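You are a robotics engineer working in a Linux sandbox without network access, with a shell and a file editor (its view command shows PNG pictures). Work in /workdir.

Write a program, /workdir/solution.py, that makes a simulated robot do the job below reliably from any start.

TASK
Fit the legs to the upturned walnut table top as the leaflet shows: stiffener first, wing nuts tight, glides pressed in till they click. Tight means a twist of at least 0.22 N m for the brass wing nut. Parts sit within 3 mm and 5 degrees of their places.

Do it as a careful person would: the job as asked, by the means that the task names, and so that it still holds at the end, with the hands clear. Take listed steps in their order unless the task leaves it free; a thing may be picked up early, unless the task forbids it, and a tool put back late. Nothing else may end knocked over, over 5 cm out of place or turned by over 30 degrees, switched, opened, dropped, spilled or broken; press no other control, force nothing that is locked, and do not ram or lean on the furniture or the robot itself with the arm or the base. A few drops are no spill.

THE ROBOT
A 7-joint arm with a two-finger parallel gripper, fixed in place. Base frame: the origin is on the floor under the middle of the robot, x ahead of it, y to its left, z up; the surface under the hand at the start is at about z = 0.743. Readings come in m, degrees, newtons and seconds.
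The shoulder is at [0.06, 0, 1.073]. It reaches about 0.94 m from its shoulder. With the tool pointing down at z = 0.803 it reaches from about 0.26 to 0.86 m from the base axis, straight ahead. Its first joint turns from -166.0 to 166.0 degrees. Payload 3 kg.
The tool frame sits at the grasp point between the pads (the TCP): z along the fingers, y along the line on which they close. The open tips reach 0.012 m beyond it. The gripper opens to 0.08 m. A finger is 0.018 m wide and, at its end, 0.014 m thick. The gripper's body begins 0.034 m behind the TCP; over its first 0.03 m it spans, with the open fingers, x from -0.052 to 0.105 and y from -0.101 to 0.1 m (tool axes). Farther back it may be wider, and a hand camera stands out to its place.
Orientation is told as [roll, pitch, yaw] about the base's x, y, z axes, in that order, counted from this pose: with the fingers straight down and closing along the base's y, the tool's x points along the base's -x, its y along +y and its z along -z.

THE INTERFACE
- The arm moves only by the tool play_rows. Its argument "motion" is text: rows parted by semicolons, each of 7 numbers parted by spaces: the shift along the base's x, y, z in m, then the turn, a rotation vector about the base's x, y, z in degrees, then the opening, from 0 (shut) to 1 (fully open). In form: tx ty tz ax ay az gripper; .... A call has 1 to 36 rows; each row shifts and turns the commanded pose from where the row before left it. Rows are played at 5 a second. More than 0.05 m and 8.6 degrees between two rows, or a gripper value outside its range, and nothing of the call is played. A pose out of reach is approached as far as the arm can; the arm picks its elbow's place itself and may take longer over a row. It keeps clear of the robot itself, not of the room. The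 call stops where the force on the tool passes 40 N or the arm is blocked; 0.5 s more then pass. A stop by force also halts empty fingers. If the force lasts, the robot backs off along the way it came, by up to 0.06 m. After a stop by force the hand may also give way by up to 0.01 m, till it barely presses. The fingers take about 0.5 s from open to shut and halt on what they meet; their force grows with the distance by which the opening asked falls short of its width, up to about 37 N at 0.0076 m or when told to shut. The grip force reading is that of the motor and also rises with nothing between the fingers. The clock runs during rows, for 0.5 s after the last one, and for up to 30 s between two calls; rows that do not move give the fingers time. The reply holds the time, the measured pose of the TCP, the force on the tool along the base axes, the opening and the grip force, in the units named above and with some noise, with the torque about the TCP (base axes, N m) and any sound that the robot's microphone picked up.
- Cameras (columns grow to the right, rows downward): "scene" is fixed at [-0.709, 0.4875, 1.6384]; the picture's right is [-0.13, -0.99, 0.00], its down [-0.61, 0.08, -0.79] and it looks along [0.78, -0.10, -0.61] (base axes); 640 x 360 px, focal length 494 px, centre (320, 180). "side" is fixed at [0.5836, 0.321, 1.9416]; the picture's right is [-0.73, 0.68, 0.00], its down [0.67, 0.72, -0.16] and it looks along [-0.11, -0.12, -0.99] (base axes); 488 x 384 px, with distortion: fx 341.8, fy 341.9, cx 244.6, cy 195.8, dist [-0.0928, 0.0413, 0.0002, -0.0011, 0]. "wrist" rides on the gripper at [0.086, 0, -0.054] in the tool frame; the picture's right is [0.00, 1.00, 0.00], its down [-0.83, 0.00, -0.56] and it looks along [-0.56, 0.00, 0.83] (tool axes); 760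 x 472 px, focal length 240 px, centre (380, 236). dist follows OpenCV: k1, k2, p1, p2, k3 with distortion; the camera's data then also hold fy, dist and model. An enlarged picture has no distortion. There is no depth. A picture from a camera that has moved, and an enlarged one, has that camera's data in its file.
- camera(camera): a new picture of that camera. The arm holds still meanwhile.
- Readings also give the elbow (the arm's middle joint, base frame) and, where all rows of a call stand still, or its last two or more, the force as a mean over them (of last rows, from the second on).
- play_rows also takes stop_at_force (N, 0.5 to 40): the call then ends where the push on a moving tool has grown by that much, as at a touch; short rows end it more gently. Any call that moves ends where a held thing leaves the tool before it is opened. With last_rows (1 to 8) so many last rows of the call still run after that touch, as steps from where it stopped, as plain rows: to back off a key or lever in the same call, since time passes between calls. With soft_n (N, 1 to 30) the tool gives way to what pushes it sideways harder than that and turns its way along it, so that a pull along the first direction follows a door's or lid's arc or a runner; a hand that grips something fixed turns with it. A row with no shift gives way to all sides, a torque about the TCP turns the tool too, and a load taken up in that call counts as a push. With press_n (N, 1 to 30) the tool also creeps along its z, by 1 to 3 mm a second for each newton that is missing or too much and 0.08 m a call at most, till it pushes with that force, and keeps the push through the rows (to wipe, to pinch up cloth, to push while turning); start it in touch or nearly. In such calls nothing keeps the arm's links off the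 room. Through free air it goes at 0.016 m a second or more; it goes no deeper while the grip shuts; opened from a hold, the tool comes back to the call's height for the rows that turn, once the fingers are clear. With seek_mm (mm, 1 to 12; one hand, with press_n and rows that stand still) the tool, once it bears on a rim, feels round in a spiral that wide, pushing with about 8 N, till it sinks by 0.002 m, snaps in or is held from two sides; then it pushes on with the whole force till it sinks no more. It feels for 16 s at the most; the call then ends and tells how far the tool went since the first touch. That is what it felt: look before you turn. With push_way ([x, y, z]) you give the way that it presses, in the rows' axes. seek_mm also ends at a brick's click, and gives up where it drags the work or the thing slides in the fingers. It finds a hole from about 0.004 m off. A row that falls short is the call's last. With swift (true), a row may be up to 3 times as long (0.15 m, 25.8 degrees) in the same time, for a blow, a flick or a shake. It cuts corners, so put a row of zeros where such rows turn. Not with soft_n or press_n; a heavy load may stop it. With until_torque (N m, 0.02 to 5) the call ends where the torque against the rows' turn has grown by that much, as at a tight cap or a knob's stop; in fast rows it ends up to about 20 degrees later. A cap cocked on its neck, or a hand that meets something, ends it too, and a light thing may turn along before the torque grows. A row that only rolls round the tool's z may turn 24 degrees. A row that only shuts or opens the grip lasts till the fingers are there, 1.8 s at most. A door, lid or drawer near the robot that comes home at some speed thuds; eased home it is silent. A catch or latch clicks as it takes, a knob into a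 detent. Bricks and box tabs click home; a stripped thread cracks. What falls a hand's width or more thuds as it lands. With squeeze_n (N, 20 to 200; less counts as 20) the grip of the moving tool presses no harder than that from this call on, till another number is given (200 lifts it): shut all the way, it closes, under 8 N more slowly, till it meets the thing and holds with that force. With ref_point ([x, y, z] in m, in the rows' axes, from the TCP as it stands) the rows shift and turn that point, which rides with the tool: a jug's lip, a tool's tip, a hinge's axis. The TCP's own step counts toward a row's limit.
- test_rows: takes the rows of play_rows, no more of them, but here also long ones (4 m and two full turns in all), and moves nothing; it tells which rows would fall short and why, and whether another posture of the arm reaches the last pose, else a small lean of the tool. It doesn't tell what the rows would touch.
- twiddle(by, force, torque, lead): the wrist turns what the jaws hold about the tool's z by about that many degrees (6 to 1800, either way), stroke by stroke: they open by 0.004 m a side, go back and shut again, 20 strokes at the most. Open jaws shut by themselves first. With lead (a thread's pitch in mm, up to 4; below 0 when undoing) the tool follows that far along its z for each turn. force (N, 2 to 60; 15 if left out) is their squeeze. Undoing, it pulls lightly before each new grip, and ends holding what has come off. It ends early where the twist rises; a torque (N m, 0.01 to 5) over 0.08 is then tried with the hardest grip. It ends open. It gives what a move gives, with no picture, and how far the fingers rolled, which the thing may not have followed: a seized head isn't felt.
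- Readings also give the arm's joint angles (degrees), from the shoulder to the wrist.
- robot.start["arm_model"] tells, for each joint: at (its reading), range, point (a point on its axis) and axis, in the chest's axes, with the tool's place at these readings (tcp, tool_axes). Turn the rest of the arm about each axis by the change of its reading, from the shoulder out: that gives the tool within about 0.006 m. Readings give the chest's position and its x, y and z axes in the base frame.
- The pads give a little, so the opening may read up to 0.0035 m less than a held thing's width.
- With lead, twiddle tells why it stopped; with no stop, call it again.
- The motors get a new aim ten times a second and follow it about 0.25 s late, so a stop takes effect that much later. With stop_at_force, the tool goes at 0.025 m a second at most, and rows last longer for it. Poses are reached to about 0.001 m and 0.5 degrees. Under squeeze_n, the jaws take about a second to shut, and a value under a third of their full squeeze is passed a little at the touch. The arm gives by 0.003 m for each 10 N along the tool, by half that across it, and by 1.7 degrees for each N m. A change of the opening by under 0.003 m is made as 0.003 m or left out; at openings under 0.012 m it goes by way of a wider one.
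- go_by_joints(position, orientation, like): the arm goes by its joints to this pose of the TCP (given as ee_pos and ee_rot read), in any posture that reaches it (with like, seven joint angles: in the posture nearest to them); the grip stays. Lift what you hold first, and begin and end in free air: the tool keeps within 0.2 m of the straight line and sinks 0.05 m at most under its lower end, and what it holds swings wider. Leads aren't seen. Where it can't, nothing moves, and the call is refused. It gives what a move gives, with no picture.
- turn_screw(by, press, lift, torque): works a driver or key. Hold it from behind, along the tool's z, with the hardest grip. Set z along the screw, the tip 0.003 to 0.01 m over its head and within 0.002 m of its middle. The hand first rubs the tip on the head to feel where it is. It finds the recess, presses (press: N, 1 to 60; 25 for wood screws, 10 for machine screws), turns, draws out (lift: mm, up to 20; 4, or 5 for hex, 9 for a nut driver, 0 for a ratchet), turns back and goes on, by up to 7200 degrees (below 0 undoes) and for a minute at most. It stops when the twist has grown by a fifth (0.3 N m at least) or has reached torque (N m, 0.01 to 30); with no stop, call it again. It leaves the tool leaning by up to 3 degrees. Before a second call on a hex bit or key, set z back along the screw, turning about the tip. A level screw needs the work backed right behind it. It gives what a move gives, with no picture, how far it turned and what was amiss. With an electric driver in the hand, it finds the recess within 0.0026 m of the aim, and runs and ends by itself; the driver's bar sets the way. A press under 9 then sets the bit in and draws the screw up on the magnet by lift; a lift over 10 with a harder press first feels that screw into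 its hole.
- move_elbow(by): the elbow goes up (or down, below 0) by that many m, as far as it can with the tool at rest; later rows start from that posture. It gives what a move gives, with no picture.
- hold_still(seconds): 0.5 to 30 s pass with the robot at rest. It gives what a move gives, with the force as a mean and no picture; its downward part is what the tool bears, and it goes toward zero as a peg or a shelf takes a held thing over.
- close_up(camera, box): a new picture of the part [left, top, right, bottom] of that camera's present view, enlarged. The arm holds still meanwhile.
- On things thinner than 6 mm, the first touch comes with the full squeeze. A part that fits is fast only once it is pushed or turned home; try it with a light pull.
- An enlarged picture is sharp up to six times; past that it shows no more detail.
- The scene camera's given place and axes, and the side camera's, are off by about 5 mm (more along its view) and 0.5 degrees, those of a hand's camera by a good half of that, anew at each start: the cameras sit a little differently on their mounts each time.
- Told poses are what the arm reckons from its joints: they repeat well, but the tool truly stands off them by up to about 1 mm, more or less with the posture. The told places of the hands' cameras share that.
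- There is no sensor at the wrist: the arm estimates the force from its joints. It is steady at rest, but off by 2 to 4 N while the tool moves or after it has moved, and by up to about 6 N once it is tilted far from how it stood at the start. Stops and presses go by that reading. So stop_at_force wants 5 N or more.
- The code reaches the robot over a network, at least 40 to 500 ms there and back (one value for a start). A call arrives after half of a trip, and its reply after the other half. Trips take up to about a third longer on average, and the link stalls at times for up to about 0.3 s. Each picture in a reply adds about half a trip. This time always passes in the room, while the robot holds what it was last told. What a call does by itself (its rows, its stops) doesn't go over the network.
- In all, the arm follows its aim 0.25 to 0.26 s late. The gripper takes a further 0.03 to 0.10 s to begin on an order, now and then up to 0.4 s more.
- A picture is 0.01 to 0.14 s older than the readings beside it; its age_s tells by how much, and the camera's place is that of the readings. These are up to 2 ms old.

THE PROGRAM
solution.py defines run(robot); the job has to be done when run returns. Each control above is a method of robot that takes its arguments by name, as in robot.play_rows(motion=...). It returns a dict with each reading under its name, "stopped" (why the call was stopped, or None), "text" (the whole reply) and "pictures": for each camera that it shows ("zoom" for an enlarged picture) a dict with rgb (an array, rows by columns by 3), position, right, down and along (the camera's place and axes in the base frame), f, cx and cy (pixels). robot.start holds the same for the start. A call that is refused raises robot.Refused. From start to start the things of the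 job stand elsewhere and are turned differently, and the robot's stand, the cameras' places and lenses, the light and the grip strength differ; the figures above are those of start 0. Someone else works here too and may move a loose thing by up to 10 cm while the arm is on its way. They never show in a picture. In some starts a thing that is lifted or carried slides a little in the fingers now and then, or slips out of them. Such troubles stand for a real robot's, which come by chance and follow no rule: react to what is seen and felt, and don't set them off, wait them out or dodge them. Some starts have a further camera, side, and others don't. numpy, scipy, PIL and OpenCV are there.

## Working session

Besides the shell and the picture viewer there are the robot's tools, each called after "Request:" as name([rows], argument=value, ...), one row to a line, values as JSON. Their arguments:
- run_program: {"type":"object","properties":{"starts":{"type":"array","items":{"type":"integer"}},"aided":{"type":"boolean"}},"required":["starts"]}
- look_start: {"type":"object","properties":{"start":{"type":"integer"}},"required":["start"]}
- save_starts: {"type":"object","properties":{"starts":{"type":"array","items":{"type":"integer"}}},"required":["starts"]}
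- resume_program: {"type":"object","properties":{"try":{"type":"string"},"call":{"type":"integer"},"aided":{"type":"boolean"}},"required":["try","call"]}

Start 0 reads:
clock: 0.0
ee_pos: [0.4232, 0.2374, 1.0481]
ee_rot: [0.0, 0.0, -0.1]
force: [0.0, 0.0, 0.0]
torque: [0.0, 0.0, 0.0]
gripper_width: 0.0799
finger_force: 0.0
joint angles: [31.5, -18.1, 1.7, 141.7, 0.6, 56.4, 32.8]
elbow: [0.042, -0.0082, 1.399]
chest position: [-0.0, 0.0001, 1.0731]
chest axes: [[1.0, -0.0002, 0.0], [0.0002, 1.0, 0.0], [0.0, 0.0, 1.0]]
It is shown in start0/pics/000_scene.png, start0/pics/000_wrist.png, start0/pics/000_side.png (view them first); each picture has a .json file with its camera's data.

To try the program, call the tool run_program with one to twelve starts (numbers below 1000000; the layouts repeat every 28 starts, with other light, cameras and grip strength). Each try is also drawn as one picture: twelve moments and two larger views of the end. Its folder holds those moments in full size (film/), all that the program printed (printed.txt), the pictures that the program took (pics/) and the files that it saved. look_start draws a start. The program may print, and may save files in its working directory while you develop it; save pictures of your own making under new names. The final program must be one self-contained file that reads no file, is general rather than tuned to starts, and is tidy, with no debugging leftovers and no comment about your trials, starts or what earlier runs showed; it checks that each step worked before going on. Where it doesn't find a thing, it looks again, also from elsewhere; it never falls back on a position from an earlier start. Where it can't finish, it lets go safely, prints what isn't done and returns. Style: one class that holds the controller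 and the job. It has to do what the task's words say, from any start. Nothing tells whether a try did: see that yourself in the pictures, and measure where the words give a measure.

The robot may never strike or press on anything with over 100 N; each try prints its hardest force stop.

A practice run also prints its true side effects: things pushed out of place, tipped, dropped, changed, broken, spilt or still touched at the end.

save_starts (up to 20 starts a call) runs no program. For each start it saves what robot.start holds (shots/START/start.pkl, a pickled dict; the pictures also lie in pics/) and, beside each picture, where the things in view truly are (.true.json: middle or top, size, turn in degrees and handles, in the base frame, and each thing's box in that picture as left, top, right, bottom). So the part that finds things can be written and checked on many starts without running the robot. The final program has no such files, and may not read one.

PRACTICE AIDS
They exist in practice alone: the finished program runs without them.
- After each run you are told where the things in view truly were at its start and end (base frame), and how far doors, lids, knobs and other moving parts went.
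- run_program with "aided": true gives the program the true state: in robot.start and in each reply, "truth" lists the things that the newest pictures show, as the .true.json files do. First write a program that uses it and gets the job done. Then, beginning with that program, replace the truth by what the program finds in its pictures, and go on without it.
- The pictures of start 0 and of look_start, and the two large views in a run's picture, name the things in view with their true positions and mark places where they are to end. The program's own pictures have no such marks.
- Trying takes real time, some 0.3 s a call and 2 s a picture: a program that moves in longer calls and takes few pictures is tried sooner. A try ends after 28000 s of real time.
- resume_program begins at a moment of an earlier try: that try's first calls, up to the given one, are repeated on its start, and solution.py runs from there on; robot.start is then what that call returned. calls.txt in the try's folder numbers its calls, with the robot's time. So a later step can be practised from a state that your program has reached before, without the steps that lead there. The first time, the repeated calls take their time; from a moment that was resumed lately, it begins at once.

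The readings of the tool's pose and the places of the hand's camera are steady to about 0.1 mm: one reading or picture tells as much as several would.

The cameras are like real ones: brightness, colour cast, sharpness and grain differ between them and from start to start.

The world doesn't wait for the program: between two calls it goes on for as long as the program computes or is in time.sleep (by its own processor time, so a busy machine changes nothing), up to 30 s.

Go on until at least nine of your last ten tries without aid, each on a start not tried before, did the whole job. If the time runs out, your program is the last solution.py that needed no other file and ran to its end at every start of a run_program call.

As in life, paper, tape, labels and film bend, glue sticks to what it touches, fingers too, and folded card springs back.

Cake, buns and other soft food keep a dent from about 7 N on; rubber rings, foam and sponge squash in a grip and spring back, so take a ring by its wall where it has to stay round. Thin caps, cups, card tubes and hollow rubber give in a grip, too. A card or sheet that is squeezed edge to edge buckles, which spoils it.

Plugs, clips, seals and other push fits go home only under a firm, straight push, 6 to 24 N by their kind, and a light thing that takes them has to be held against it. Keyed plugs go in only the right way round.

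```bash
cd /workdir; ls -laR . | head -50; cat start0/pics/*.json; nproc; python3 -c "import cv2, numpy, scipy; print(cv2.__version__, numpy.__version__, scipy.__version__)"
```

```text
.:
total 16
drwxr-xr-x  4 agent agent 4096 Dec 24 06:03 .
drwxr-xr-x 22 root  root  4096 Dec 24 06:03 ..
drwxr-xr-x  2 agent agent 4096 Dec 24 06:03 pics
drwxr-xr-x  3 agent agent 4096 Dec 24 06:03 start0

./pics:
total 8
drwxr-xr-x 2 agent agent 4096 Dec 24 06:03 .
drwxr-xr-x 4 agent agent 4096 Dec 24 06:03 ..

./start0:
total 12
drwxr-xr-x 3 agent agent 4096 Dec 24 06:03 .
drwxr-xr-x 4 agent agent 4096 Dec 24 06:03 ..
drwxr-xr-x 2 agent agent 4096 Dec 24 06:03 pics

./start0/pics:
total 1076
drwxr-xr-x 2 agent agent   4096 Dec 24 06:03 .
drwxr-xr-x 3 agent agent   4096 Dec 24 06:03 ..
-rw-r--r-- 1 agent agent    198 Jan  1  1970 000_scene.json
-rw-r--r-- 1 agent agent 340831 Jan  1  1970 000_scene.png
-rw-r--r-- 1 agent agent    276 Jan  1  1970 000_side.json
-rw-r--r-- 1 agent agent 256482 Jan  1  1970 000_side.png
-rw-r--r-- 1 agent agent    196 Jan  1  1970 000_wrist.json
-rw-r--r-- 1 agent agent 475731 Jan  1  1970 000_wrist.png
{"position": [-0.709, 0.4875, 1.6384], "right": [-0.1264, -0.992, 0.0], "down": [-0.6076, 0.0774, -0.7905], "along": [0.7842, -0.0999, -0.6125], "f": 494.5, "cx": 320.0, "cy": 180.0, "age_s": 0.018}{"position": [0.5836, 0.321, 1.9416], "right": [-0.7301, 0.6833, 0.0], "down": [0.6741, 0.7202, -0.1641], "along": [-0.1122, -0.1198, -0.9864], "f": 341.8, "cx": 244.6, "cy": 195.8, "fy": 341.9, "dist": [-0.0928, 0.0413, 0.0002, -0.0011, 0], "model": "radial", "age_s": 0.028}{"position": [0.336, 0.2378, 1.1022], "right": [-0.0003, 1.0, -0.0007], "down": [0.8268, 0.0007, 0.5625], "along": [0.5625, -0.0004, -0.8268], "f": 239.7, "cx": 380.0, "cy": 236.0, "age_s": 0.045}2
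4.12.0 2.3.5 1.16.1
```

View /workdir/start0/pics/000_scene.png

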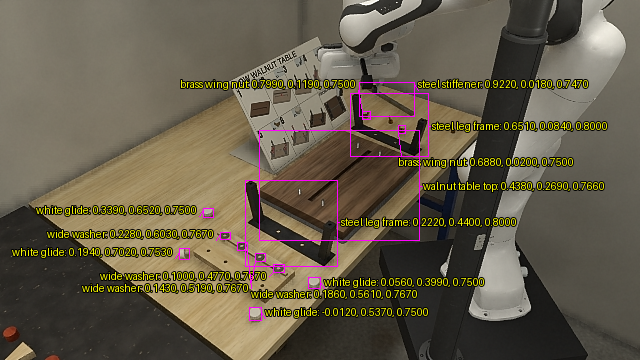

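View /workdir/start0/pics/000_wrist.png

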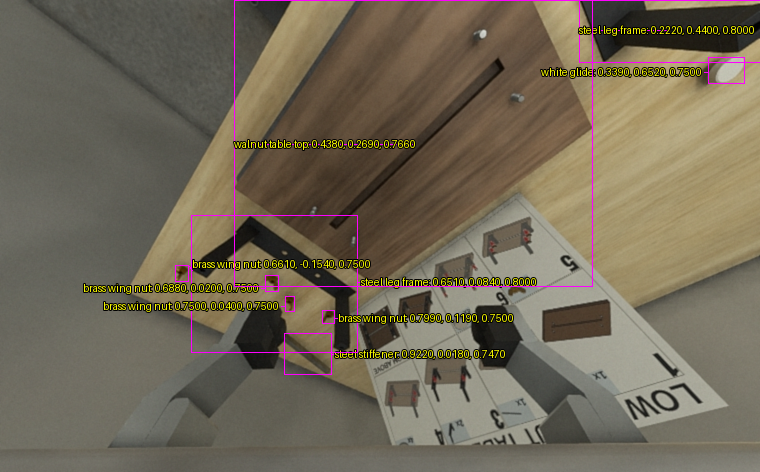

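View /workdir/start0/pics/000_side.png

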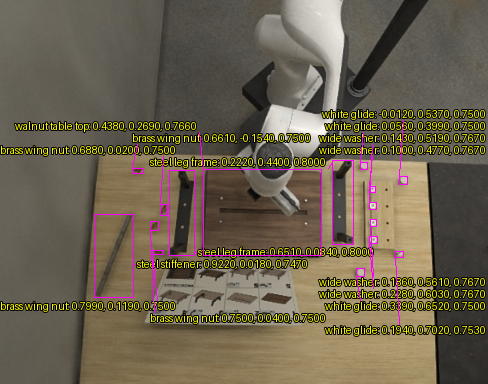

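Request:
save_starts(starts=[0,1,2,3,4,5,6,7,8,9,10,11,12,13])

```text
shots/0: start.pkl, pics/000_scene.true.json, pics/000_wrist.true.json, pics/000_side.true.json
shots/1: start.pkl, pics/000_scene.true.json, pics/000_wrist.true.json, pics/000_side.true.json
shots/2: start.pkl, pics/000_scene.true.json, pics/000_wrist.true.json, pics/000_side.true.json
shots/3: start.pkl, pics/000_scene.true.json, pics/000_wrist.true.json, pics/000_side.true.json
shots/4: start.pkl, pics/000_scene.true.json, pics/000_wrist.true.json, pics/000_side.true.json
shots/5: start.pkl, pics/000_scene.true.json, pics/000_wrist.true.json, pics/000_side.true.json
shots/6: start.pkl, pics/000_scene.true.json, pics/000_wrist.true.json, pics/000_side.true.json
shots/7: start.pkl, pics/000_scene.true.json, pics/000_wrist.true.json, pics/000_side.true.json
shots/8: start.pkl, pics/000_scene.true.json, pics/000_wrist.true.json, pics/000_side.true.json
shots/9: start.pkl, pics/000_scene.true.json, pics/000_wrist.true.json, pics/000_side.true.json
shots/10: start.pkl, pics/000_scene.true.json, pics/000_wrist.true.json, pics/000_side.true.json
shots/11: start.pkl, pics/000_scene.true.json, pics/000_wrist.true.json, pics/000_side.true.json
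shots/12: start.pkl, pics/000_scene.true.json, pics/000_wrist.true.json, pics/000_side.true.json
shots/13: start.pkl, pics/000_scene.true.json, pics/000_wrist.true.json, pics/000_side.true.json
```

```bash
cd /workdir; cat > solution.py <<'E'
def run(robot):
    print(robot.start.keys())
    print(robot.start['text'])
    print(robot.start['arm_model'])
    print(robot.start.get('truth'))
    r=robot.close_up(camera='scene', box=[225,30,365,180])
    print(r['text'])
    r=robot.close_up(camera='side', box=[140,260,310,330])
    r=robot.close_up(camera='wrist', box=[350,190,740,450])
    r=robot.close_up(camera='scene', box=[170,170,350,330])
    r=robot.close_up(camera='side', box=[310,150,420,285])
    r=robot.close_up(camera='side', box=[85,150,210,300])
E
```

```text
(no output)
```

Request:
run_program(starts=[0], aided=true)

```text
start 0: the program ran to its end; ended at 1 s after 6 calls; force stops 0; side effects: none; picture: runs/002_start0/film.png
truly, at the start (base frame, m): steel stiffener middle [0.922, 0.018, 0.747], turned -153.0 degrees; steel leg frame middle [0.222, 0.44, 0.8], turned -45.0 degrees; steel leg frame middle [0.651, 0.084, 0.8], turned -48.0 degrees; wide washer middle [0.1, 0.477, 0.767], turned -46.0 degrees; wide washer middle [0.143, 0.519, 0.767], turned -46.0 degrees; wide washer middle [0.186, 0.561, 0.767], turned -46.0 degrees; wide washer middle [0.228, 0.603, 0.767], turned -46.0 degrees; brass wing nut middle [0.688, 0.02, 0.75], turned 21.0 degrees; white glide middle [0.339, 0.652, 0.75], turned -149.0 degrees; brass wing nut middle [0.799, 0.119, 0.75], turned -50.0 degrees; white glide middle [0.056, 0.399, 0.75], turned 61.0 degrees; brass wing nut middle [0.661, -0.154, 0.75], turned 149.0 degrees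; white glide middle [-0.012, 0.537, 0.75], turned 122.0 degrees; brass wing nut middle [0.75, 0.04, 0.75], turned -175.0 degrees; white glide middle [0.194, 0.702, 0.753], turned -1.0 degrees; walnut table top middle [0.438, 0.269, 0.766], turned -45.0 degrees
truly, at the end (base frame, m): steel stiffener middle [0.922, 0.018, 0.747], turned -153.0 degrees; steel leg frame middle [0.222, 0.44, 0.8], turned -45.0 degrees; steel leg frame middle [0.651, 0.084, 0.8], turned -48.0 degrees; wide washer middle [0.1, 0.477, 0.767], turned -46.0 degrees; wide washer middle [0.143, 0.519, 0.767], turned -46.0 degrees; wide washer middle [0.186, 0.561, 0.767], turned -46.0 degrees; wide washer middle [0.228, 0.603, 0.767], turned -46.0 degrees; brass wing nut middle [0.688, 0.02, 0.75], turned 21.0 degrees; white glide middle [0.339, 0.652, 0.75], turned -149.0 degrees; brass wing nut middle [0.799, 0.119, 0.75], turned -50.0 degrees; white glide middle [0.056, 0.399, 0.75], turned 61.0 degrees; brass wing nut middle [0.661, -0.154, 0.75], turned 149.0 degrees; white glide middle [-0.012, 0.537, 0.75], turned 122.0 degrees; brass wing nut middle [0.75, 0.04, 0.75], turned -175.0 degrees; white glide middle [0.194, 0.702, 0.753], turned -1.0 degrees; walnut table top middle [0.438, 0.269, 0.766], turned -45.0 degrees
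se, False, False, False, False], 'tcp': [0.423, 0.2375, -0.025], 'tool_axes': [[-1.0, 0.0015, 0.0008], [0.0015, 1.0, -0.0003], [-0.0008, -0.0003, -1.0]]}
[{'name': 'steel stiffener', 'centre': [0.922, 0.018, 0.747], 'size': [0.3, 0.014, 0.014], 'yaw': -153.0, 'tilt': 0, 'foot_top_z': [0.74, 0.754]}, {'name': 'steel leg frame', 'centre': [0.222, 0.44, 0.8], 'size': [0.048, 0.274, 0.12], 'yaw': -45.0, 'tilt': 0, 'foot_top_z': [0.74, 0.86]}, {'name': 'steel leg frame', 'centre': [0.651, 0.084, 0.8], 'size': [0.048, 0.274, 0.12], 'yaw': -48.0, 'tilt': 0, 'foot_top_z': [0.74, 0.86]}, {'name': 'wide washer', 'centre': [0.1, 0.477, 0.767], 'size': [0.024, 0.024, 0.002], 'yaw': -46.0, 'tilt': 0, 'foot_top_z': [0.766, 0.768]}, {'name': 'wide washer', 'centre': [0.143, 0.519, 0.767], 'size': [0.024, 0.024, 0.002], 'yaw': -46.0, 'tilt': 0, 'foot_top_z': [0.766, 0.768]}, {'name': 'wide washer', 'centre': [0.186, 0.561, 0.767], 'size': [0.024, 0.024, 0.002], 'yaw': -46.0, 'tilt': 0, 'foot_top_z': [0.766, 0.768]}, {'name': 'wide washer', 'centre': [0.228, 0.603, 0.767], 'size': [0.024, 0.024, 0.002], 'yaw': -46.0, 'tilt': 0, 'foot_top_z': [0.766, 0.768]}, {'name': 'brass wing nut', 'centre': [0.688, 0.02, 0.75], 'size': [0.039, 0.016, 0.021], 'yaw': 21.0, 'tilt': 0, 'foot_top_z': [0.74, 0.761]}, {'name': 'white glide', 'centre': [0.339, 0.652, 0.75], 'size': [0.026, 0.026, 0.021], 'yaw': -149.0, 'tilt': 0, 'foot_top_z': [0.74, 0.761]}, {'name': 'brass wing nut', 'centre': [0.799, 0.119, 0.75], 'size': [0.039, 0.016, 0.021], 'yaw': -50.0, 'tilt': 0, 'foot_top_z': [0.74, 0.761]}, {'name': 'white glide', 'centre': [0.056, 0.399, 0.75], 'size': [0.026, 0.026, 0.021], 'yaw': 61.0, 'tilt': 0, 'foot_top_z': [0.74, 0.761]}, {'name': 'brass wing nut', 'centre': [0.661, -0.154, 0.75], 'size': [0.039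, 0.016, 0.021], 'yaw': 149.0, 'tilt': 0, 'foot_top_z': [0.74, 0.761]}, {'name': 'white glide', 'centre': [-0.012, 0.537, 0.75], 'size': [0.026, 0.026, 0.021], 'yaw': 122.0, 'tilt': 0, 'foot_top_z': [0.74, 0.761]}, {'name': 'brass wing nut', 'centre': [0.75, 0.04, 0.75], 'size': [0.039, 0.016, 0.021], 'yaw': -175.0, 'tilt': 0, 'foot_top_z': [0.74, 0.761]}, {'name': 'white glide', 'centre': [0.194, 0.702, 0.753], 'size': [0.026, 0.026, 0.021], 'yaw': -1.0, 'tilt': 90, 'foot_top_z': [0.738, 0.767]}, {'name': 'walnut table top', 'centre': [0.438, 0.269, 0.766], 'size': [0.4, 0.29, 0.047], 'yaw': -45.0, 'tilt': 0, 'foot_top_z': [0.743, 0.79]}]
2.40 times; it has an f, cx and cy of its own
```

```bash
cd /workdir; ls -R runs | head -50; head -c 5000 runs/002_start0/printed.txt; cat runs/002_start0/calls.txt; cat shots/0/pics/000_scene.true.json | head -c 1500
```

```text
runs:
002_start0

runs/002_start0:
calls.txt
film
film.png
pics
printed.txt
solution.py

runs/002_start0/film:
00_0s.png
01_0s.png
02_0s.png
03_0s.png
04_0s.png
05_0s.png
06_1s.png
07_1s.png
08_1s.png
09_1s.png
10_1s.png
11_1s.png

runs/002_start0/pics:
000_scene.json
000_scene.png
000_side.json
000_side.png
000_wrist.json
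000_wrist.png
001_zoom.json
001_zoom.png
002_zoom.json
002_zoom.png
003_zoom.json
003_zoom.png
004_zoom.json
004_zoom.png
005_zoom.json
005_zoom.png
006_zoom.json
006_zoom.png
dict_keys(['stopped', 'text', 'clock', 'ee_pos', 'ee_rot', 'force', 'torque', 'gripper_width', 'finger_force', 'joint angles', 'elbow', 'chest position', 'chest axes', 'truth', 'pictures', 'arm_model'])
clock: 0.0
ee_pos: [0.4232, 0.2374, 1.0481]
ee_rot: [0.0, 0.0, -0.1]
force: [0.0, 0.0, 0.0]
torque: [0.0, 0.0, 0.0]
gripper_width: 0.0799
finger_force: 0.0
joint angles: [31.5, -18.1, 1.7, 141.7, 0.6, 56.4, 32.8]
elbow: [0.042, -0.0082, 1.399]
chest position: [-0.0, 0.0001, 1.0731]
chest axes: [[1.0, -0.0002, 0.0], [0.0002, 1.0, 0.0], [0.0, 0.0, 1.0]]
{'at': [31.46, -18.06, 1.66, 141.68, 0.63, 56.42, 32.77], 'range': [[-164.0, 164.0], [-99.0, 99.0], [-164.0, 164.0], [6.0, 174.0], [-164.0, 164.0], [-33.0, 179.0], [-209.0, 119.0]], 'point': [[0.06, 0.0, 0.0], [0.06, 0.0, 0.0], [-0.0236, -0.0511, 0.3004], [0.0421, -0.0082, 0.326], [0.3491, 0.19, 0.182], [0.3491, 0.19, 0.182], [0.4231, 0.2375, 0.075]], 'axis': [[0.0, 0.0, 1.0], [-0.5219, 0.853, 0.0], [-0.2644, -0.1618, 0.9507], [-0.5452, 0.8383, -0.009], [0.7007, 0.4498, -0.5538], [-0.5401, 0.8416, 0.0002], [-0.0008, -0.0003, -1.0]], 'slides': [False, False, False, False, False, False, False], 'tcp': [0.423, 0.2375, -0.025], 'tool_axes': [[-1.0, 0.0015, 0.0008], [0.0015, 1.0, -0.0003], [-0.0008, -0.0003, -1.0]]}
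[{'name': 'steel stiffener', 'centre': [0.922, 0.018, 0.747], 'size': [0.3, 0.014, 0.014], 'yaw': -153.0, 'tilt': 0, 'foot_top_z': [0.74, 0.754]}, {'name': 'steel leg frame', 'centre': [0.222, 0.44, 0.8], 'size': [0.048, 0.274, 0.12], 'yaw': -45.0, 'tilt': 0, 'foot_top_z': [0.74, 0.86]}, {'name': 'steel leg frame', 'centre': [0.651, 0.084, 0.8], 'size': [0.048, 0.274, 0.12], 'yaw': -48.0, 'tilt': 0, 'foot_top_z': [0.74, 0.86]}, {'name': 'wide washer', 'centre': [0.1, 0.477, 0.767], 'size': [0.024, 0.024, 0.002], 'yaw': -46.0, 'tilt': 0, 'foot_top_z': [0.766, 0.768]}, {'name': 'wide washer', 'centre': [0.143, 0.519, 0.767], 'size': [0.024, 0.024, 0.002], 'yaw': -46.0, 'tilt': 0, 'foot_top_z': [0.766, 0.768]}, {'name': 'wide washer', 'centre': [0.186, 0.561, 0.767], 'size': [0.024, 0.024, 0.002], 'yaw': -46.0, 'tilt': 0, 'foot_top_z': [0.766, 0.768]}, {'name': 'wide washer', 'centre': [0.228, 0.603, 0.767], 'size': [0.024, 0.024, 0.002], 'yaw': -46.0, 'tilt': 0, 'foot_top_z': [0.766, 0.768]}, {'name': 'brass wing nut', 'centre': [0.688, 0.02, 0.75], 'size': [0.039, 0.016, 0.021], 'yaw': 21.0, 'tilt': 0, 'foot_top_z': [0.74, 0.761]}, {'name': 'white glide', 'centre': [0.339, 0.652, 0.75], 'size': [0.026, 0.026, 0.021], 'yaw': -149.0, 'tilt': 0, 'foot_top_z': [0.74, 0.761]}, {'name': 'brass wing nut', 'centre': [0.799, 0.119, 0.75], 'size': [0.039, 0.016, 0.021], 'yaw': -50.0, 'tilt': 0, 'foot_top_z': [0.74, 0.761]}, {'name': 'white glide', 'centre': [0.056, 0.399, 0.75], 'size': [0.026, 0.026, 0.021], 'yaw': 61.0, 'tilt': 0, 'foot_top_z': [0.74, 0.761]}, {'name': 'brass wing nut', 'centre': [0.661, -0.154, 0.75], 'size': [0.039, 0.016, 0.021], 'yaw': 149.0, 'tilt': 0, 'foot_top_z': [0.74, 0.761]}, {'name': 'white glide', 'centre': [-0.012, 0.537, 0.75], 'size': [0.026, 0.026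, 0.021], 'yaw': 122.0, 'tilt': 0, 'foot_top_z': [0.74, 0.761]}, {'name': 'brass wing nut', 'centre': [0.75, 0.04, 0.75], 'size': [0.039, 0.016, 0.021], 'yaw': -175.0, 'tilt': 0, 'foot_top_z': [0.74, 0.761]}, {'name': 'white glide', 'centre': [0.194, 0.702, 0.753], 'size': [0.026, 0.026, 0.021], 'yaw': -1.0, 'tilt': 90, 'foot_top_z': [0.738, 0.767]}, {'name': 'walnut table top', 'centre': [0.438, 0.269, 0.766], 'size': [0.4, 0.29, 0.047], 'yaw': -45.0, 'tilt': 0, 'foot_top_z': [0.743, 0.79]}]
2.40 times; it has an f, cx and cy of its own
1 0.1 s close_up
2 0.2 s close_up
3 0.3 s close_up
4 0.5 s close_up
5 0.6 s close_up
6 0.7 s close_up
{"time_s": 0.0, "things": [{"name": "steel stiffener", "centre": [0.922, 0.018, 0.747], "size": [0.3, 0.014, 0.014], "yaw": -153.0, "tilt": 0, "foot_top_z": [0.74, 0.754], "box": [359, 82, 414, 116]}, {"name": "steel leg frame", "centre": [0.222, 0.44, 0.8], "size": [0.048, 0.274, 0.12], "yaw": -45.0, "tilt": 0, "foot_top_z": [0.74, 0.86], "box": [245, 180, 337, 266]}, {"name": "steel leg frame", "centre": [0.651, 0.084, 0.8], "size": [0.048, 0.274, 0.12], "yaw": -48.0, "tilt": 0, "foot_top_z": [0.74, 0.86], "box": [350, 93, 428, 156]}, {"name": "wide washer", "centre": [0.1, 0.477, 0.767], "size": [0.024, 0.024, 0.002], "yaw": -46.0, "tilt": 0, "foot_top_z": [0.766, 0.768], "box": [273, 264, 284, 272]}, {"name": "wide washer", "centre": [0.143, 0.519, 0.767], "size": [0.024, 0.024, 0.002], "yaw": -46.0, "tilt": 0, "foot_top_z": [0.766, 0.768], "box": [255, 253, 265, 261]}, {"name": "wide washer", "centre": [0.186, 0.561, 0.767], "size": [0.024, 0.024, 0.002], "yaw": -46.0, "tilt": 0, "foot_top_z": [0.766, 0.768], "box": [237, 242, 247, 250]}, {"name": "wide washer", "centre": [0.228, 0.603, 0.767], "size": [0.024, 0.024, 0.002], "yaw":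 -46.0, "tilt": 0, "foot_top_z": [0.766, 0.768], "box": [220, 232, 230, 239]}, {"name": "brass wing nut", "centre": [0.688, 0.02, 0.75], "size": [0.039, 0.016, 0.021], "yaw": 21.0, "tilt": 0, "foot_top_z": [0.74, 0.761], "box": [398, 125, 405, 133]}, {"name": "white glide", "centre": [0.339, 0.652, 0.75], "size": [0.026, 0.026, 0.021], "yaw": -
```

View /workdir/runs/002_start0/pics/001_zoom.png

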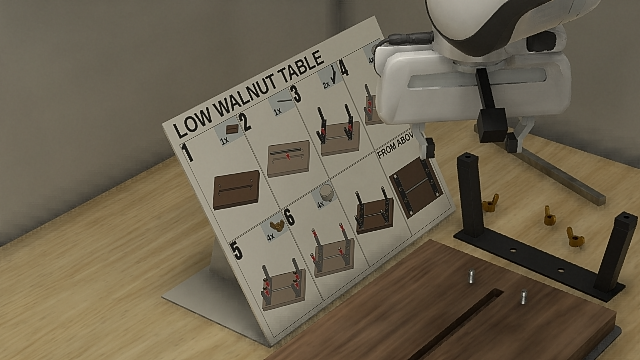

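View /workdir/runs/002_start0/pics/003_zoom.png

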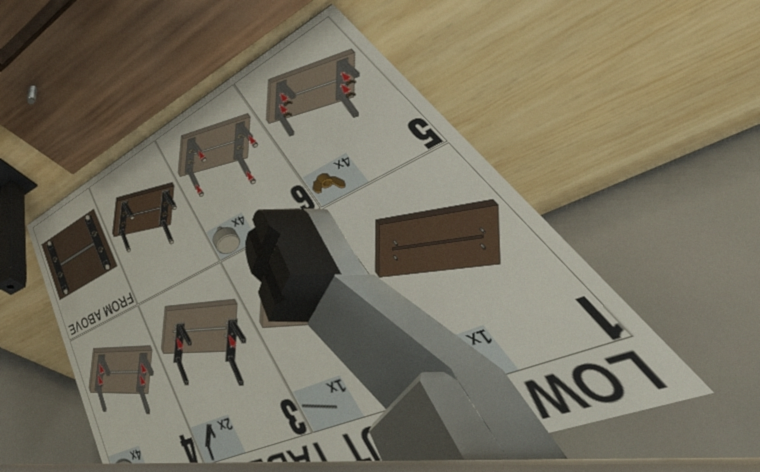

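View /workdir/runs/002_start0/pics/004_zoom.png

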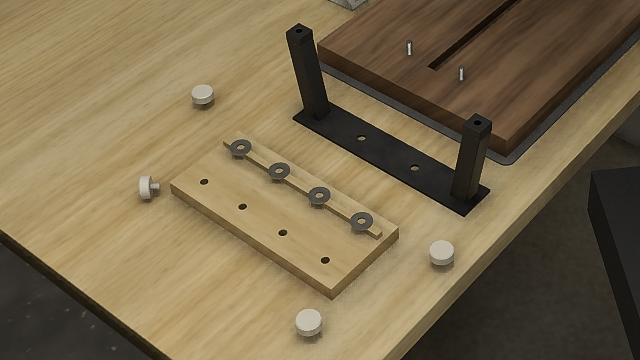

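View /workdir/runs/002_start0/pics/005_zoom.png

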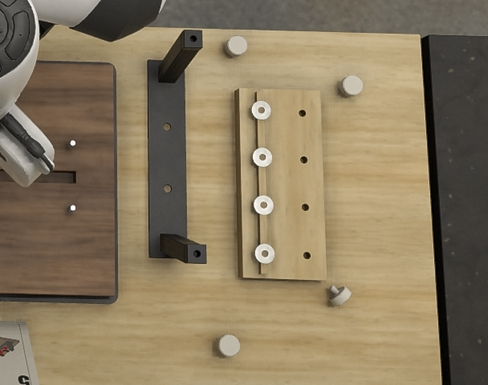

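View /workdir/runs/002_start0/pics/006_zoom.png

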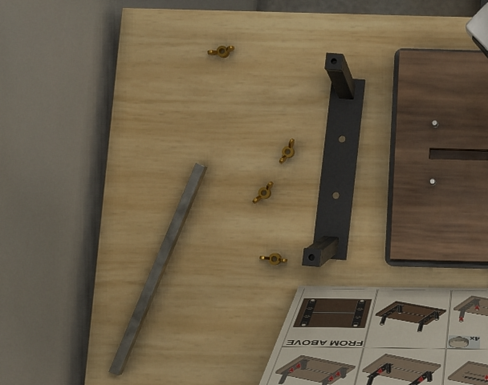

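View /workdir/runs/002_start0/film.png

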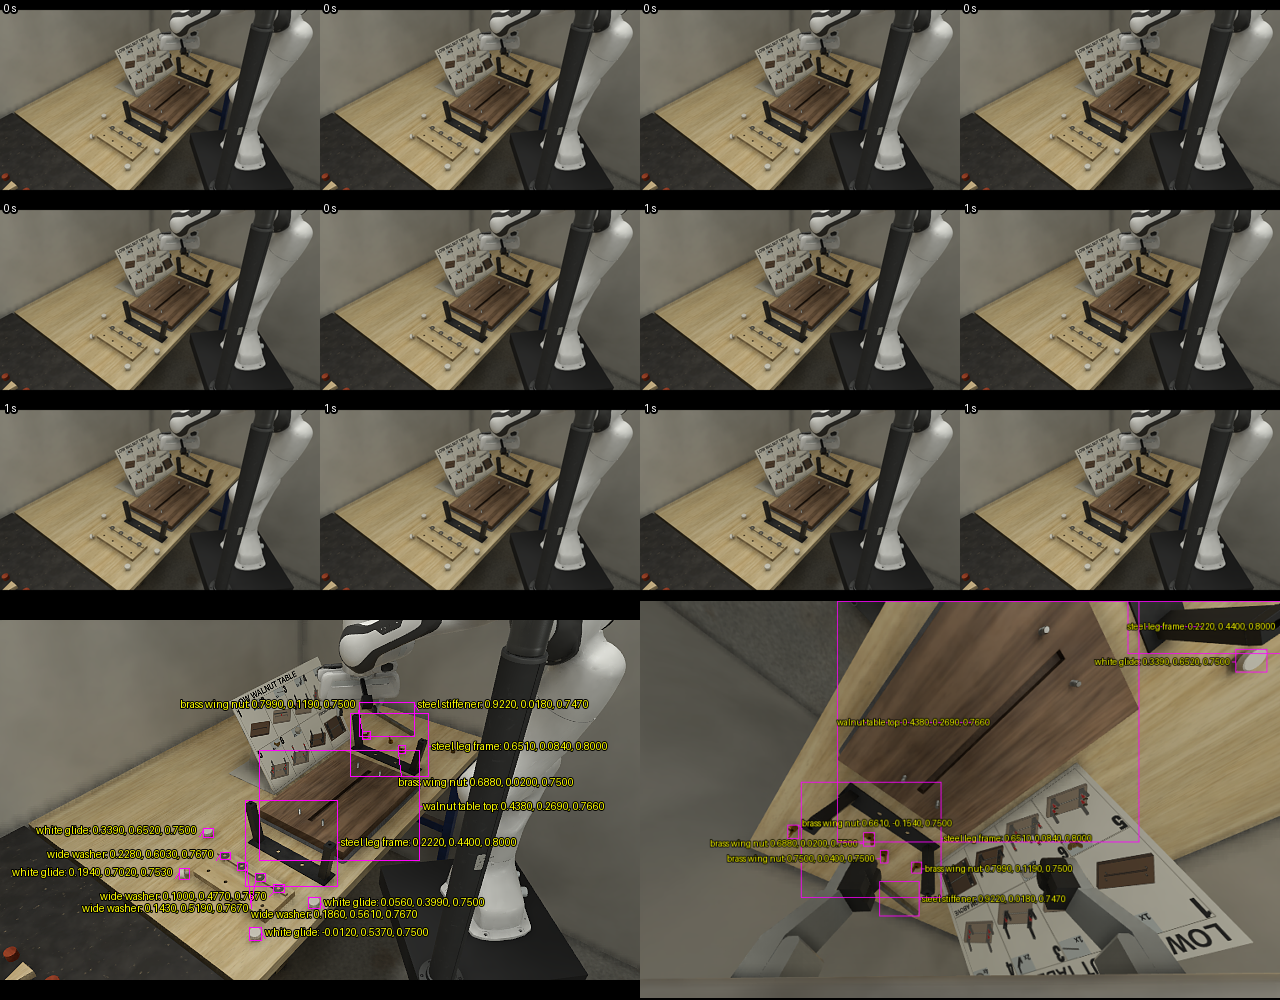

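Request:
save_starts(starts=[28,29,30,31,32,33,34,35,36,37,38,39,40,41])

```text
shots/28: start.pkl, pics/000_scene.true.json, pics/000_wrist.true.json, pics/000_side.true.json
shots/29: start.pkl, pics/000_scene.true.json, pics/000_wrist.true.json, pics/000_side.true.json
shots/30: start.pkl, pics/000_scene.true.json, pics/000_wrist.true.json, pics/000_side.true.json
shots/31: start.pkl, pics/000_scene.true.json, pics/000_wrist.true.json, pics/000_side.true.json
shots/32: start.pkl, pics/000_scene.true.json, pics/000_wrist.true.json, pics/000_side.true.json
shots/33: start.pkl, pics/000_scene.true.json, pics/000_wrist.true.json, pics/000_side.true.json
shots/34: start.pkl, pics/000_scene.true.json, pics/000_wrist.true.json, pics/000_side.true.json
shots/35: start.pkl, pics/000_scene.true.json, pics/000_wrist.true.json, pics/000_side.true.json
shots/36: start.pkl, pics/000_scene.true.json, pics/000_wrist.true.json, pics/000_side.true.json
shots/37: start.pkl, pics/000_scene.true.json, pics/000_wrist.true.json, pics/000_side.true.json
shots/38: start.pkl, pics/000_scene.true.json, pics/000_wrist.true.json, pics/000_side.true.json
shots/39: start.pkl, pics/000_scene.true.json, pics/000_wrist.true.json, pics/000_side.true.json
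shots/40: start.pkl, pics/000_scene.true.json, pics/000_wrist.true.json, pics/000_side.true.json
shots/41: start.pkl, pics/000_scene.true.json, pics/000_wrist.true.json, pics/000_side.true.json
```

```bash
cd /workdir; cat > /tmp/l.py <<'E'
import pickle,json,glob,numpy as np,cv2
ims=[];ims2=[]
for s in range(14):
    d=pickle.load(open(f'shots/{s}/start.pkl','rb'))
    print('==',s,d['ee_pos'],d['ee_rot'],d['chest position'],d['joint angles'],list(d['pictures']), [ (k,p['rgb'].shape,np.round(p['position'],2),p['f']) for k,p in d['pictures'].items()])
    T={}
    for f in glob.glob(f'shots/{s}/pics/*.true.json'):
        for t in json.load(open(f))['things']:
            T[(t['name'],tuple(t['centre']))]=t
    top=[t for t in T.values() if 'walnut' in t['name']][0]
    a=np.radians(top['yaw']);R=np.array([[np.cos(a),np.sin(a)],[-np.sin(a),np.cos(a)]])
    for k in sorted(T):
        t=T[k]
        print('  ',t['name'],t['centre'],'r=%.2f'%np.hypot(*t['centre'][:2]),'rel',np.round(R@(np.array(t['centre'][:2])-top['centre'][:2]),3),t['size'],t['yaw'],t['tilt'],t['foot_top_z'])
    ims.append(cv2.resize(d['pictures']['scene']['rgb'],(640,360)))
    if 'side' in d['pictures']: ims2.append(cv2.resize(d['pictures']['side']['rgb'],(488,384)))
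while len(ims)%3: ims.append(ims[0]*0)
while len(ims2)%4: ims2.append(ims2[0]*0)
cv2.imwrite('/tmp/a.png',np.vstack([np.hstack(ims[i:i+3]) for i in range(0,len(ims),3)])[...,::-1])
cv2.imwrite('/tmp/b.png',np.vstack([np.hstack(ims2[i:i+4]) for i in range(0,len(ims2),4)])[...,::-1])
E
python3 /tmp/l.py
```

```text
== 0 [0.4232, 0.2374, 1.0481] [0.0, 0.0, -0.1] [-0.0, 0.0001, 1.0731] [31.5, -18.1, 1.7, 141.7, 0.6, 56.4, 32.8] ['scene', 'wrist', 'side'] [('scene', (360, 640, 3), array([-0.71,  0.49,  1.64]), 494.5), ('wrist', (472, 760, 3), array([0.34, 0.24, 1.1 ]), 239.7), ('side', (384, 488, 3), array([0.58, 0.32, 1.94]), 341.8)]
   brass wing nut [0.661, -0.154, 0.75] r=0.68 rel [ 0.457 -0.141] [0.039, 0.016, 0.021] 149.0 0 [0.74, 0.761]
   brass wing nut [0.688, 0.02, 0.75] r=0.69 rel [0.353 0.001] [0.039, 0.016, 0.021] 21.0 0 [0.74, 0.761]
   brass wing nut [0.75, 0.04, 0.75] r=0.75 rel [0.383 0.059] [0.039, 0.016, 0.021] -175.0 0 [0.74, 0.761]
   brass wing nut [0.799, 0.119, 0.75] r=0.81 rel [0.361 0.149] [0.039, 0.016, 0.021] -50.0 0 [0.74, 0.761]
   steel leg frame [0.222, 0.44, 0.8] r=0.49 rel [-0.274 -0.032] [0.048, 0.274, 0.12] -45.0 0 [0.74, 0.86]
   steel leg frame [0.651, 0.084, 0.8] r=0.66 rel [0.281 0.02 ] [0.048, 0.274, 0.12] -48.0 0 [0.74, 0.86]
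   steel stiffener [0.922, 0.018, 0.747] r=0.92 rel [0.52  0.165] [0.3, 0.014, 0.014] -153.0 0 [0.74, 0.754]
   walnut table top [0.438, 0.269, 0.766] r=0.51 rel [0. 0.] [0.4, 0.29, 0.047] -45.0 0 [0.743, 0.79]
   white glide [-0.012, 0.537, 0.75] r=0.54 rel [-0.508 -0.129] [0.026, 0.026, 0.021] 122.0 0 [0.74, 0.761]
   white glide [0.056, 0.399, 0.75] r=0.40 rel [-0.362 -0.178] [0.026, 0.026, 0.021] 61.0 0 [0.74, 0.761]
   white glide [0.194, 0.702, 0.753] r=0.73 rel [-0.479  0.134] [0.026, 0.026, 0.021] -1.0 90 [0.738, 0.767]
   white glide [0.339, 0.652, 0.75] r=0.73 rel [-0.341  0.201] [0.026, 0.026, 0.021] -149.0 0 [0.74, 0.761]
   wide washer [0.1, 0.477, 0.767] r=0.49 rel [-0.386 -0.092] [0.024, 0.024, 0.002] -46.0 0 [0.766, 0.768]
   wide washer [0.143, 0.519, 0.767] r=0.54 rel [-0.385 -0.032] [0.024, 0.024, 0.002] -46.0 0 [0.766, 0.768]
   wide washer [0.186, 0.561, 0.767] r=0.59 rel [-0.385  0.028] [0.024, 0.024, 0.002] -46.0 0 [0.766, 0.768]
   wide washer [0.228, 0.603, 0.767] r=0.64 rel [-0.385  0.088] [0.024, 0.024, 0.002] -46.0 0 [0.766, 0.768]
== 1 [0.4803, 0.2171, 1.0335] [0.0, -0.1, 0.0] [-0.0, -0.0001, 1.0729] [27.3, -10.2, 0.0, 136.1, 0.0, 54.1, 27.4] ['scene', 'wrist', 'side'] [('scene', (360, 640, 3), array([-0.6 ,  0.73,  1.8 ]), 494.5), ('wrist', (472, 760, 3), array([0.39, 0.22, 1.09]), 239.7), ('side', (384, 488, 3), array([ 0.33, -0.01,  2.18]), 468.1)]
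   brass wing nut [0.596, 0.059, 0.75] r=0.60 rel [ 0.409 -0.136] [0.039, 0.016, 0.021] 3.0 0 [0.74, 0.761]
   brass wing nut [0.66, 0.122, 0.75] r=0.67 rel [ 0.41  -0.047] [0.039, 0.016, 0.021] -144.0 0 [0.74, 0.761]
   brass wing nut [0.725, 0.393, 0.75] r=0.82 rel [0.264 0.191] [0.039, 0.016, 0.021] 150.0 0 [0.74, 0.761]
   brass wing nut [0.777, 0.178, 0.75] r=0.80 rel [0.453 0.076] [0.039, 0.016, 0.021] -55.0 0 [0.74, 0.761]
   steel leg frame [0.216, 0.633, 0.8] r=0.67 rel [-0.265  0.001] [0.048, 0.274, 0.12] -47.0 0 [0.74, 0.86]
   steel leg frame [0.576, 0.236, 0.8] r=0.62 rel [ 0.27  -0.025] [0.048, 0.274, 0.12] -39.0 0 [0.74, 0.86]
   steel stiffener [0.639, 0.21, 0.747] r=0.67 rel [0.333 0.001] [0.3, 0.014, 0.014] 46.0 0 [0.74, 0.754]
   walnut table top [0.403, 0.445, 0.766] r=0.60 rel [0. 0.] [0.4, 0.29, 0.047] -45.0 0 [0.743, 0.79]
   white glide [0.038, 0.777, 0.75] r=0.78 rel [-0.493 -0.023] [0.026, 0.026, 0.021] 68.0 0 [0.74, 0.761]
   white glide [0.09, 0.503, 0.75] r=0.51 rel [-0.262 -0.18 ] [0.026, 0.026, 0.021] 101.0 0 [0.74, 0.761]
   white glide [0.113, 0.836, 0.75] r=0.84 rel [-0.482  0.071] [0.026, 0.026, 0.021] -25.0 180 [0.74, 0.761]
   white glide [0.404, 0.726, 0.75] r=0.83 rel [-0.198  0.199] [0.026, 0.026, 0.021] 92.0 0 [0.74, 0.761]
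   wide washer [0.09, 0.61, 0.767] r=0.62 rel [-0.338 -0.105] [0.024, 0.024, 0.002] -44.0 0 [0.766, 0.768]
   wide washer [0.132, 0.653, 0.767] r=0.67 rel [-0.339 -0.045] [0.024, 0.024, 0.002] -44.0 0 [0.766, 0.768]
   wide washer [0.174, 0.696, 0.767] r=0.72 rel [-0.339  0.016] [0.024, 0.024, 0.002] -44.0 0 [0.766, 0.768]
   wide washer [0.215, 0.739, 0.767] r=0.77 rel [-0.341  0.075] [0.024, 0.024, 0.002] -44.0 0 [0.766, 0.768]
== 2 [0.395, -0.1365, 1.0175] [0.0, 0.0, 0.0] [-0.0, -0.0001, 1.0729] [-20.3, -29.4, -1.9, 156.2, -1.2, 53.1, -21.2] ['scene', 'wrist', 'side'] [('scene', (360, 640, 3), array([0.14, 0.77, 1.44]), 383.0), ('wrist', (472, 760, 3), array([ 0.31, -0.14,  1.07]), 239.7), ('side', (384, 488, 3), array([0.25, 0.03, 1.9 ]), 360.8)]
   brass wing nut [0.466, -0.502, 0.75] r=0.68 rel [ 0.482 -0.034] [0.039, 0.016, 0.021] -39.0 0 [0.74, 0.761]
   brass wing nut [0.589, -0.48, 0.75] r=0.76 rel [0.46  0.089] [0.039, 0.016, 0.021] -17.0 0 [0.74, 0.761]
   brass wing nut [0.615, -0.302, 0.75] r=0.69 rel [0.282 0.115] [0.039, 0.016, 0.021] 90.0 0 [0.74, 0.761]
   brass wing nut [0.691, -0.27, 0.75] r=0.74 rel [0.25  0.191] [0.039, 0.016, 0.021] 123.0 0 [0.74, 0.761]
   steel leg frame [0.452, -0.293, 0.8] r=0.54 rel [ 0.273 -0.048] [0.048, 0.274, 0.12] -89.0 0 [0.74, 0.86]
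   steel leg frame [0.491, 0.252, 0.8] r=0.55 rel [-0.272 -0.009] [0.048, 0.274, 0.12] -96.0 0 [0.74, 0.86]
   steel stiffener [0.576, -0.378, 0.747] r=0.69 rel [0.358 0.076] [0.3, 0.014, 0.014] 8.0 0 [0.74, 0.754]
   walnut table top [0.5, -0.02, 0.766] r=0.50 rel [0. 0.] [0.4, 0.29, 0.047] -90.0 0 [0.743, 0.79]
   white glide [0.321, 0.309, 0.75] r=0.45 rel [-0.329 -0.179] [0.026, 0.026, 0.021] 0.0 0 [0.74, 0.761]
   white glide [0.346, 0.368, 0.75] r=0.51 rel [-0.388 -0.154] [0.026, 0.026, 0.021] -92.0 0 [0.74, 0.761]
   white glide [0.59, 0.471, 0.75] r=0.75 rel [-0.491  0.09 ] [0.026, 0.026, 0.021] 146.0 0 [0.74, 0.761]
   white glide [0.71, 0.395, 0.75] r=0.81 rel [-0.415  0.21 ] [0.026, 0.026, 0.021] 121.0 0 [0.74, 0.761]
   wide washer [0.41, 0.332, 0.767] r=0.53 rel [-0.352 -0.09 ] [0.024, 0.024, 0.002] -90.0 0 [0.766, 0.768]
   wide washer [0.47, 0.332, 0.767] r=0.58 rel [-0.352 -0.03 ] [0.024, 0.024, 0.002] -90.0 0 [0.766, 0.768]
   wide washer [0.53, 0.332, 0.767] r=0.63 rel [-0.352  0.03 ] [0.024, 0.024, 0.002] -90.0 0 [0.766, 0.768]
   wide washer [0.59, 0.332, 0.767] r=0.68 rel [-0.352  0.09 ] [0.024, 0.024, 0.002] -90.0 0 [0.766, 0.768]
== 3 [0.0896, 0.458, 1.0515] [0.0, 0.0, 0.0] [0.0001, 0.0002, 1.0728] [67.0, -14.6, 18.6, 136.9, 5.5, 57.1, 82.0] ['scene', 'wrist', 'side'] [('scene', (360, 640, 3), array([-0.3 ,  0.72,  2.03]), 450.9), ('wrist', (472, 760, 3), array([0.  , 0.46, 1.11]), 239.7), ('side', (384, 488, 3), array([ 0.35, -0.2 ,  2.2 ]), 412.3)]Traceback (most recent call last):
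  File "/tmp/l.py", line 10, in <module>
    top=[t for t in T.values() if 'walnut' in t['name']][0]
        ~~~~~~~~~~~~~~~~~~~~~~~~~~~~~~~~~~~~~~~~~~~~~~~~^^^
IndexError: list index out of range
```

```bash
cd /workdir; cat > /tmp/l.py <<'E'
import pickle,json,glob,numpy as np,cv2
ims=[];ims2=[]
for s in range(14):
    d=pickle.load(open(f'shots/{s}/start.pkl','rb'))
    ims.append(cv2.resize(d['pictures']['scene']['rgb'],(640,360)))
    if 'side' in d['pictures']: ims2.append(cv2.resize(d['pictures']['side']['rgb'],(488,384)))
    if s<3: continue
    print('==',s,d['ee_pos'],d['joint angles'], [ (k,p['rgb'].shape[:2],np.round(p['position'],2).tolist(),p['f']) for k,p in d['pictures'].items() if k!='wrist'])
    T={}
    for f in glob.glob(f'shots/{s}/pics/*.true.json'):
        for t in json.load(open(f))['things']:
            T[(t['name'],tuple(t['centre']))]=t
    top=[t for t in T.values() if 'top' in t['name']][0]
    a=np.radians(top['yaw']);R=np.array([[np.cos(a),np.sin(a)],[-np.sin(a),np.cos(a)]])
    last=None
    for k in sorted(T):
        t=T[k]
        if t['name']!=last: print('\n  ',t['name'],t['size'],t['foot_top_z'],end=': ')
        elif 'washer' in last: continue
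        last=t['name']
        print('r%.2f'%np.hypot(*t['centre'][:2]),'(%.2f %.2f)'%tuple(R@(np.array(t['centre'][:2])-top['centre'][:2])),'y%d'%t['yaw'],'t%d'%t['tilt'] if t['tilt'] else '',end='; ')
    print(top['centre'])
while len(ims)%3: ims.append(ims[0]*0)
while len(ims2)%4: ims2.append(ims2[0]*0)
cv2.imwrite('/tmp/a.png',np.vstack([np.hstack(ims[i:i+3]) for i in range(0,len(ims),3)])[...,::-1])
cv2.imwrite('/tmp/b.png',np.vstack([np.hstack(ims2[i:i+4]) for i in range(0,len(ims2),4)])[...,::-1])
E
python3 /tmp/l.py
```

```text
== 3 [0.0896, 0.458, 1.0515] [67.0, -14.6, 18.6, 136.9, 5.5, 57.1, 82.0] [('scene', (360, 640), [-0.3, 0.72, 2.03], 450.9), ('side', (384, 488), [0.35, -0.2, 2.2], 412.3)]Traceback (most recent call last):
  File "/tmp/l.py", line 13, in <module>
    top=[t for t in T.values() if 'top' in t['name']][0]
        ~~~~~~~~~~~~~~~~~~~~~~~~~~~~~~~~~~~~~~~~~~~~~^^^
IndexError: list index out of range
```

View /tmp/a.png

```text
The path /tmp/a.png does not exist. Please provide a valid path.
```

View /tmp/b.png

```text
The path /tmp/b.png does not exist. Please provide a valid path.
```

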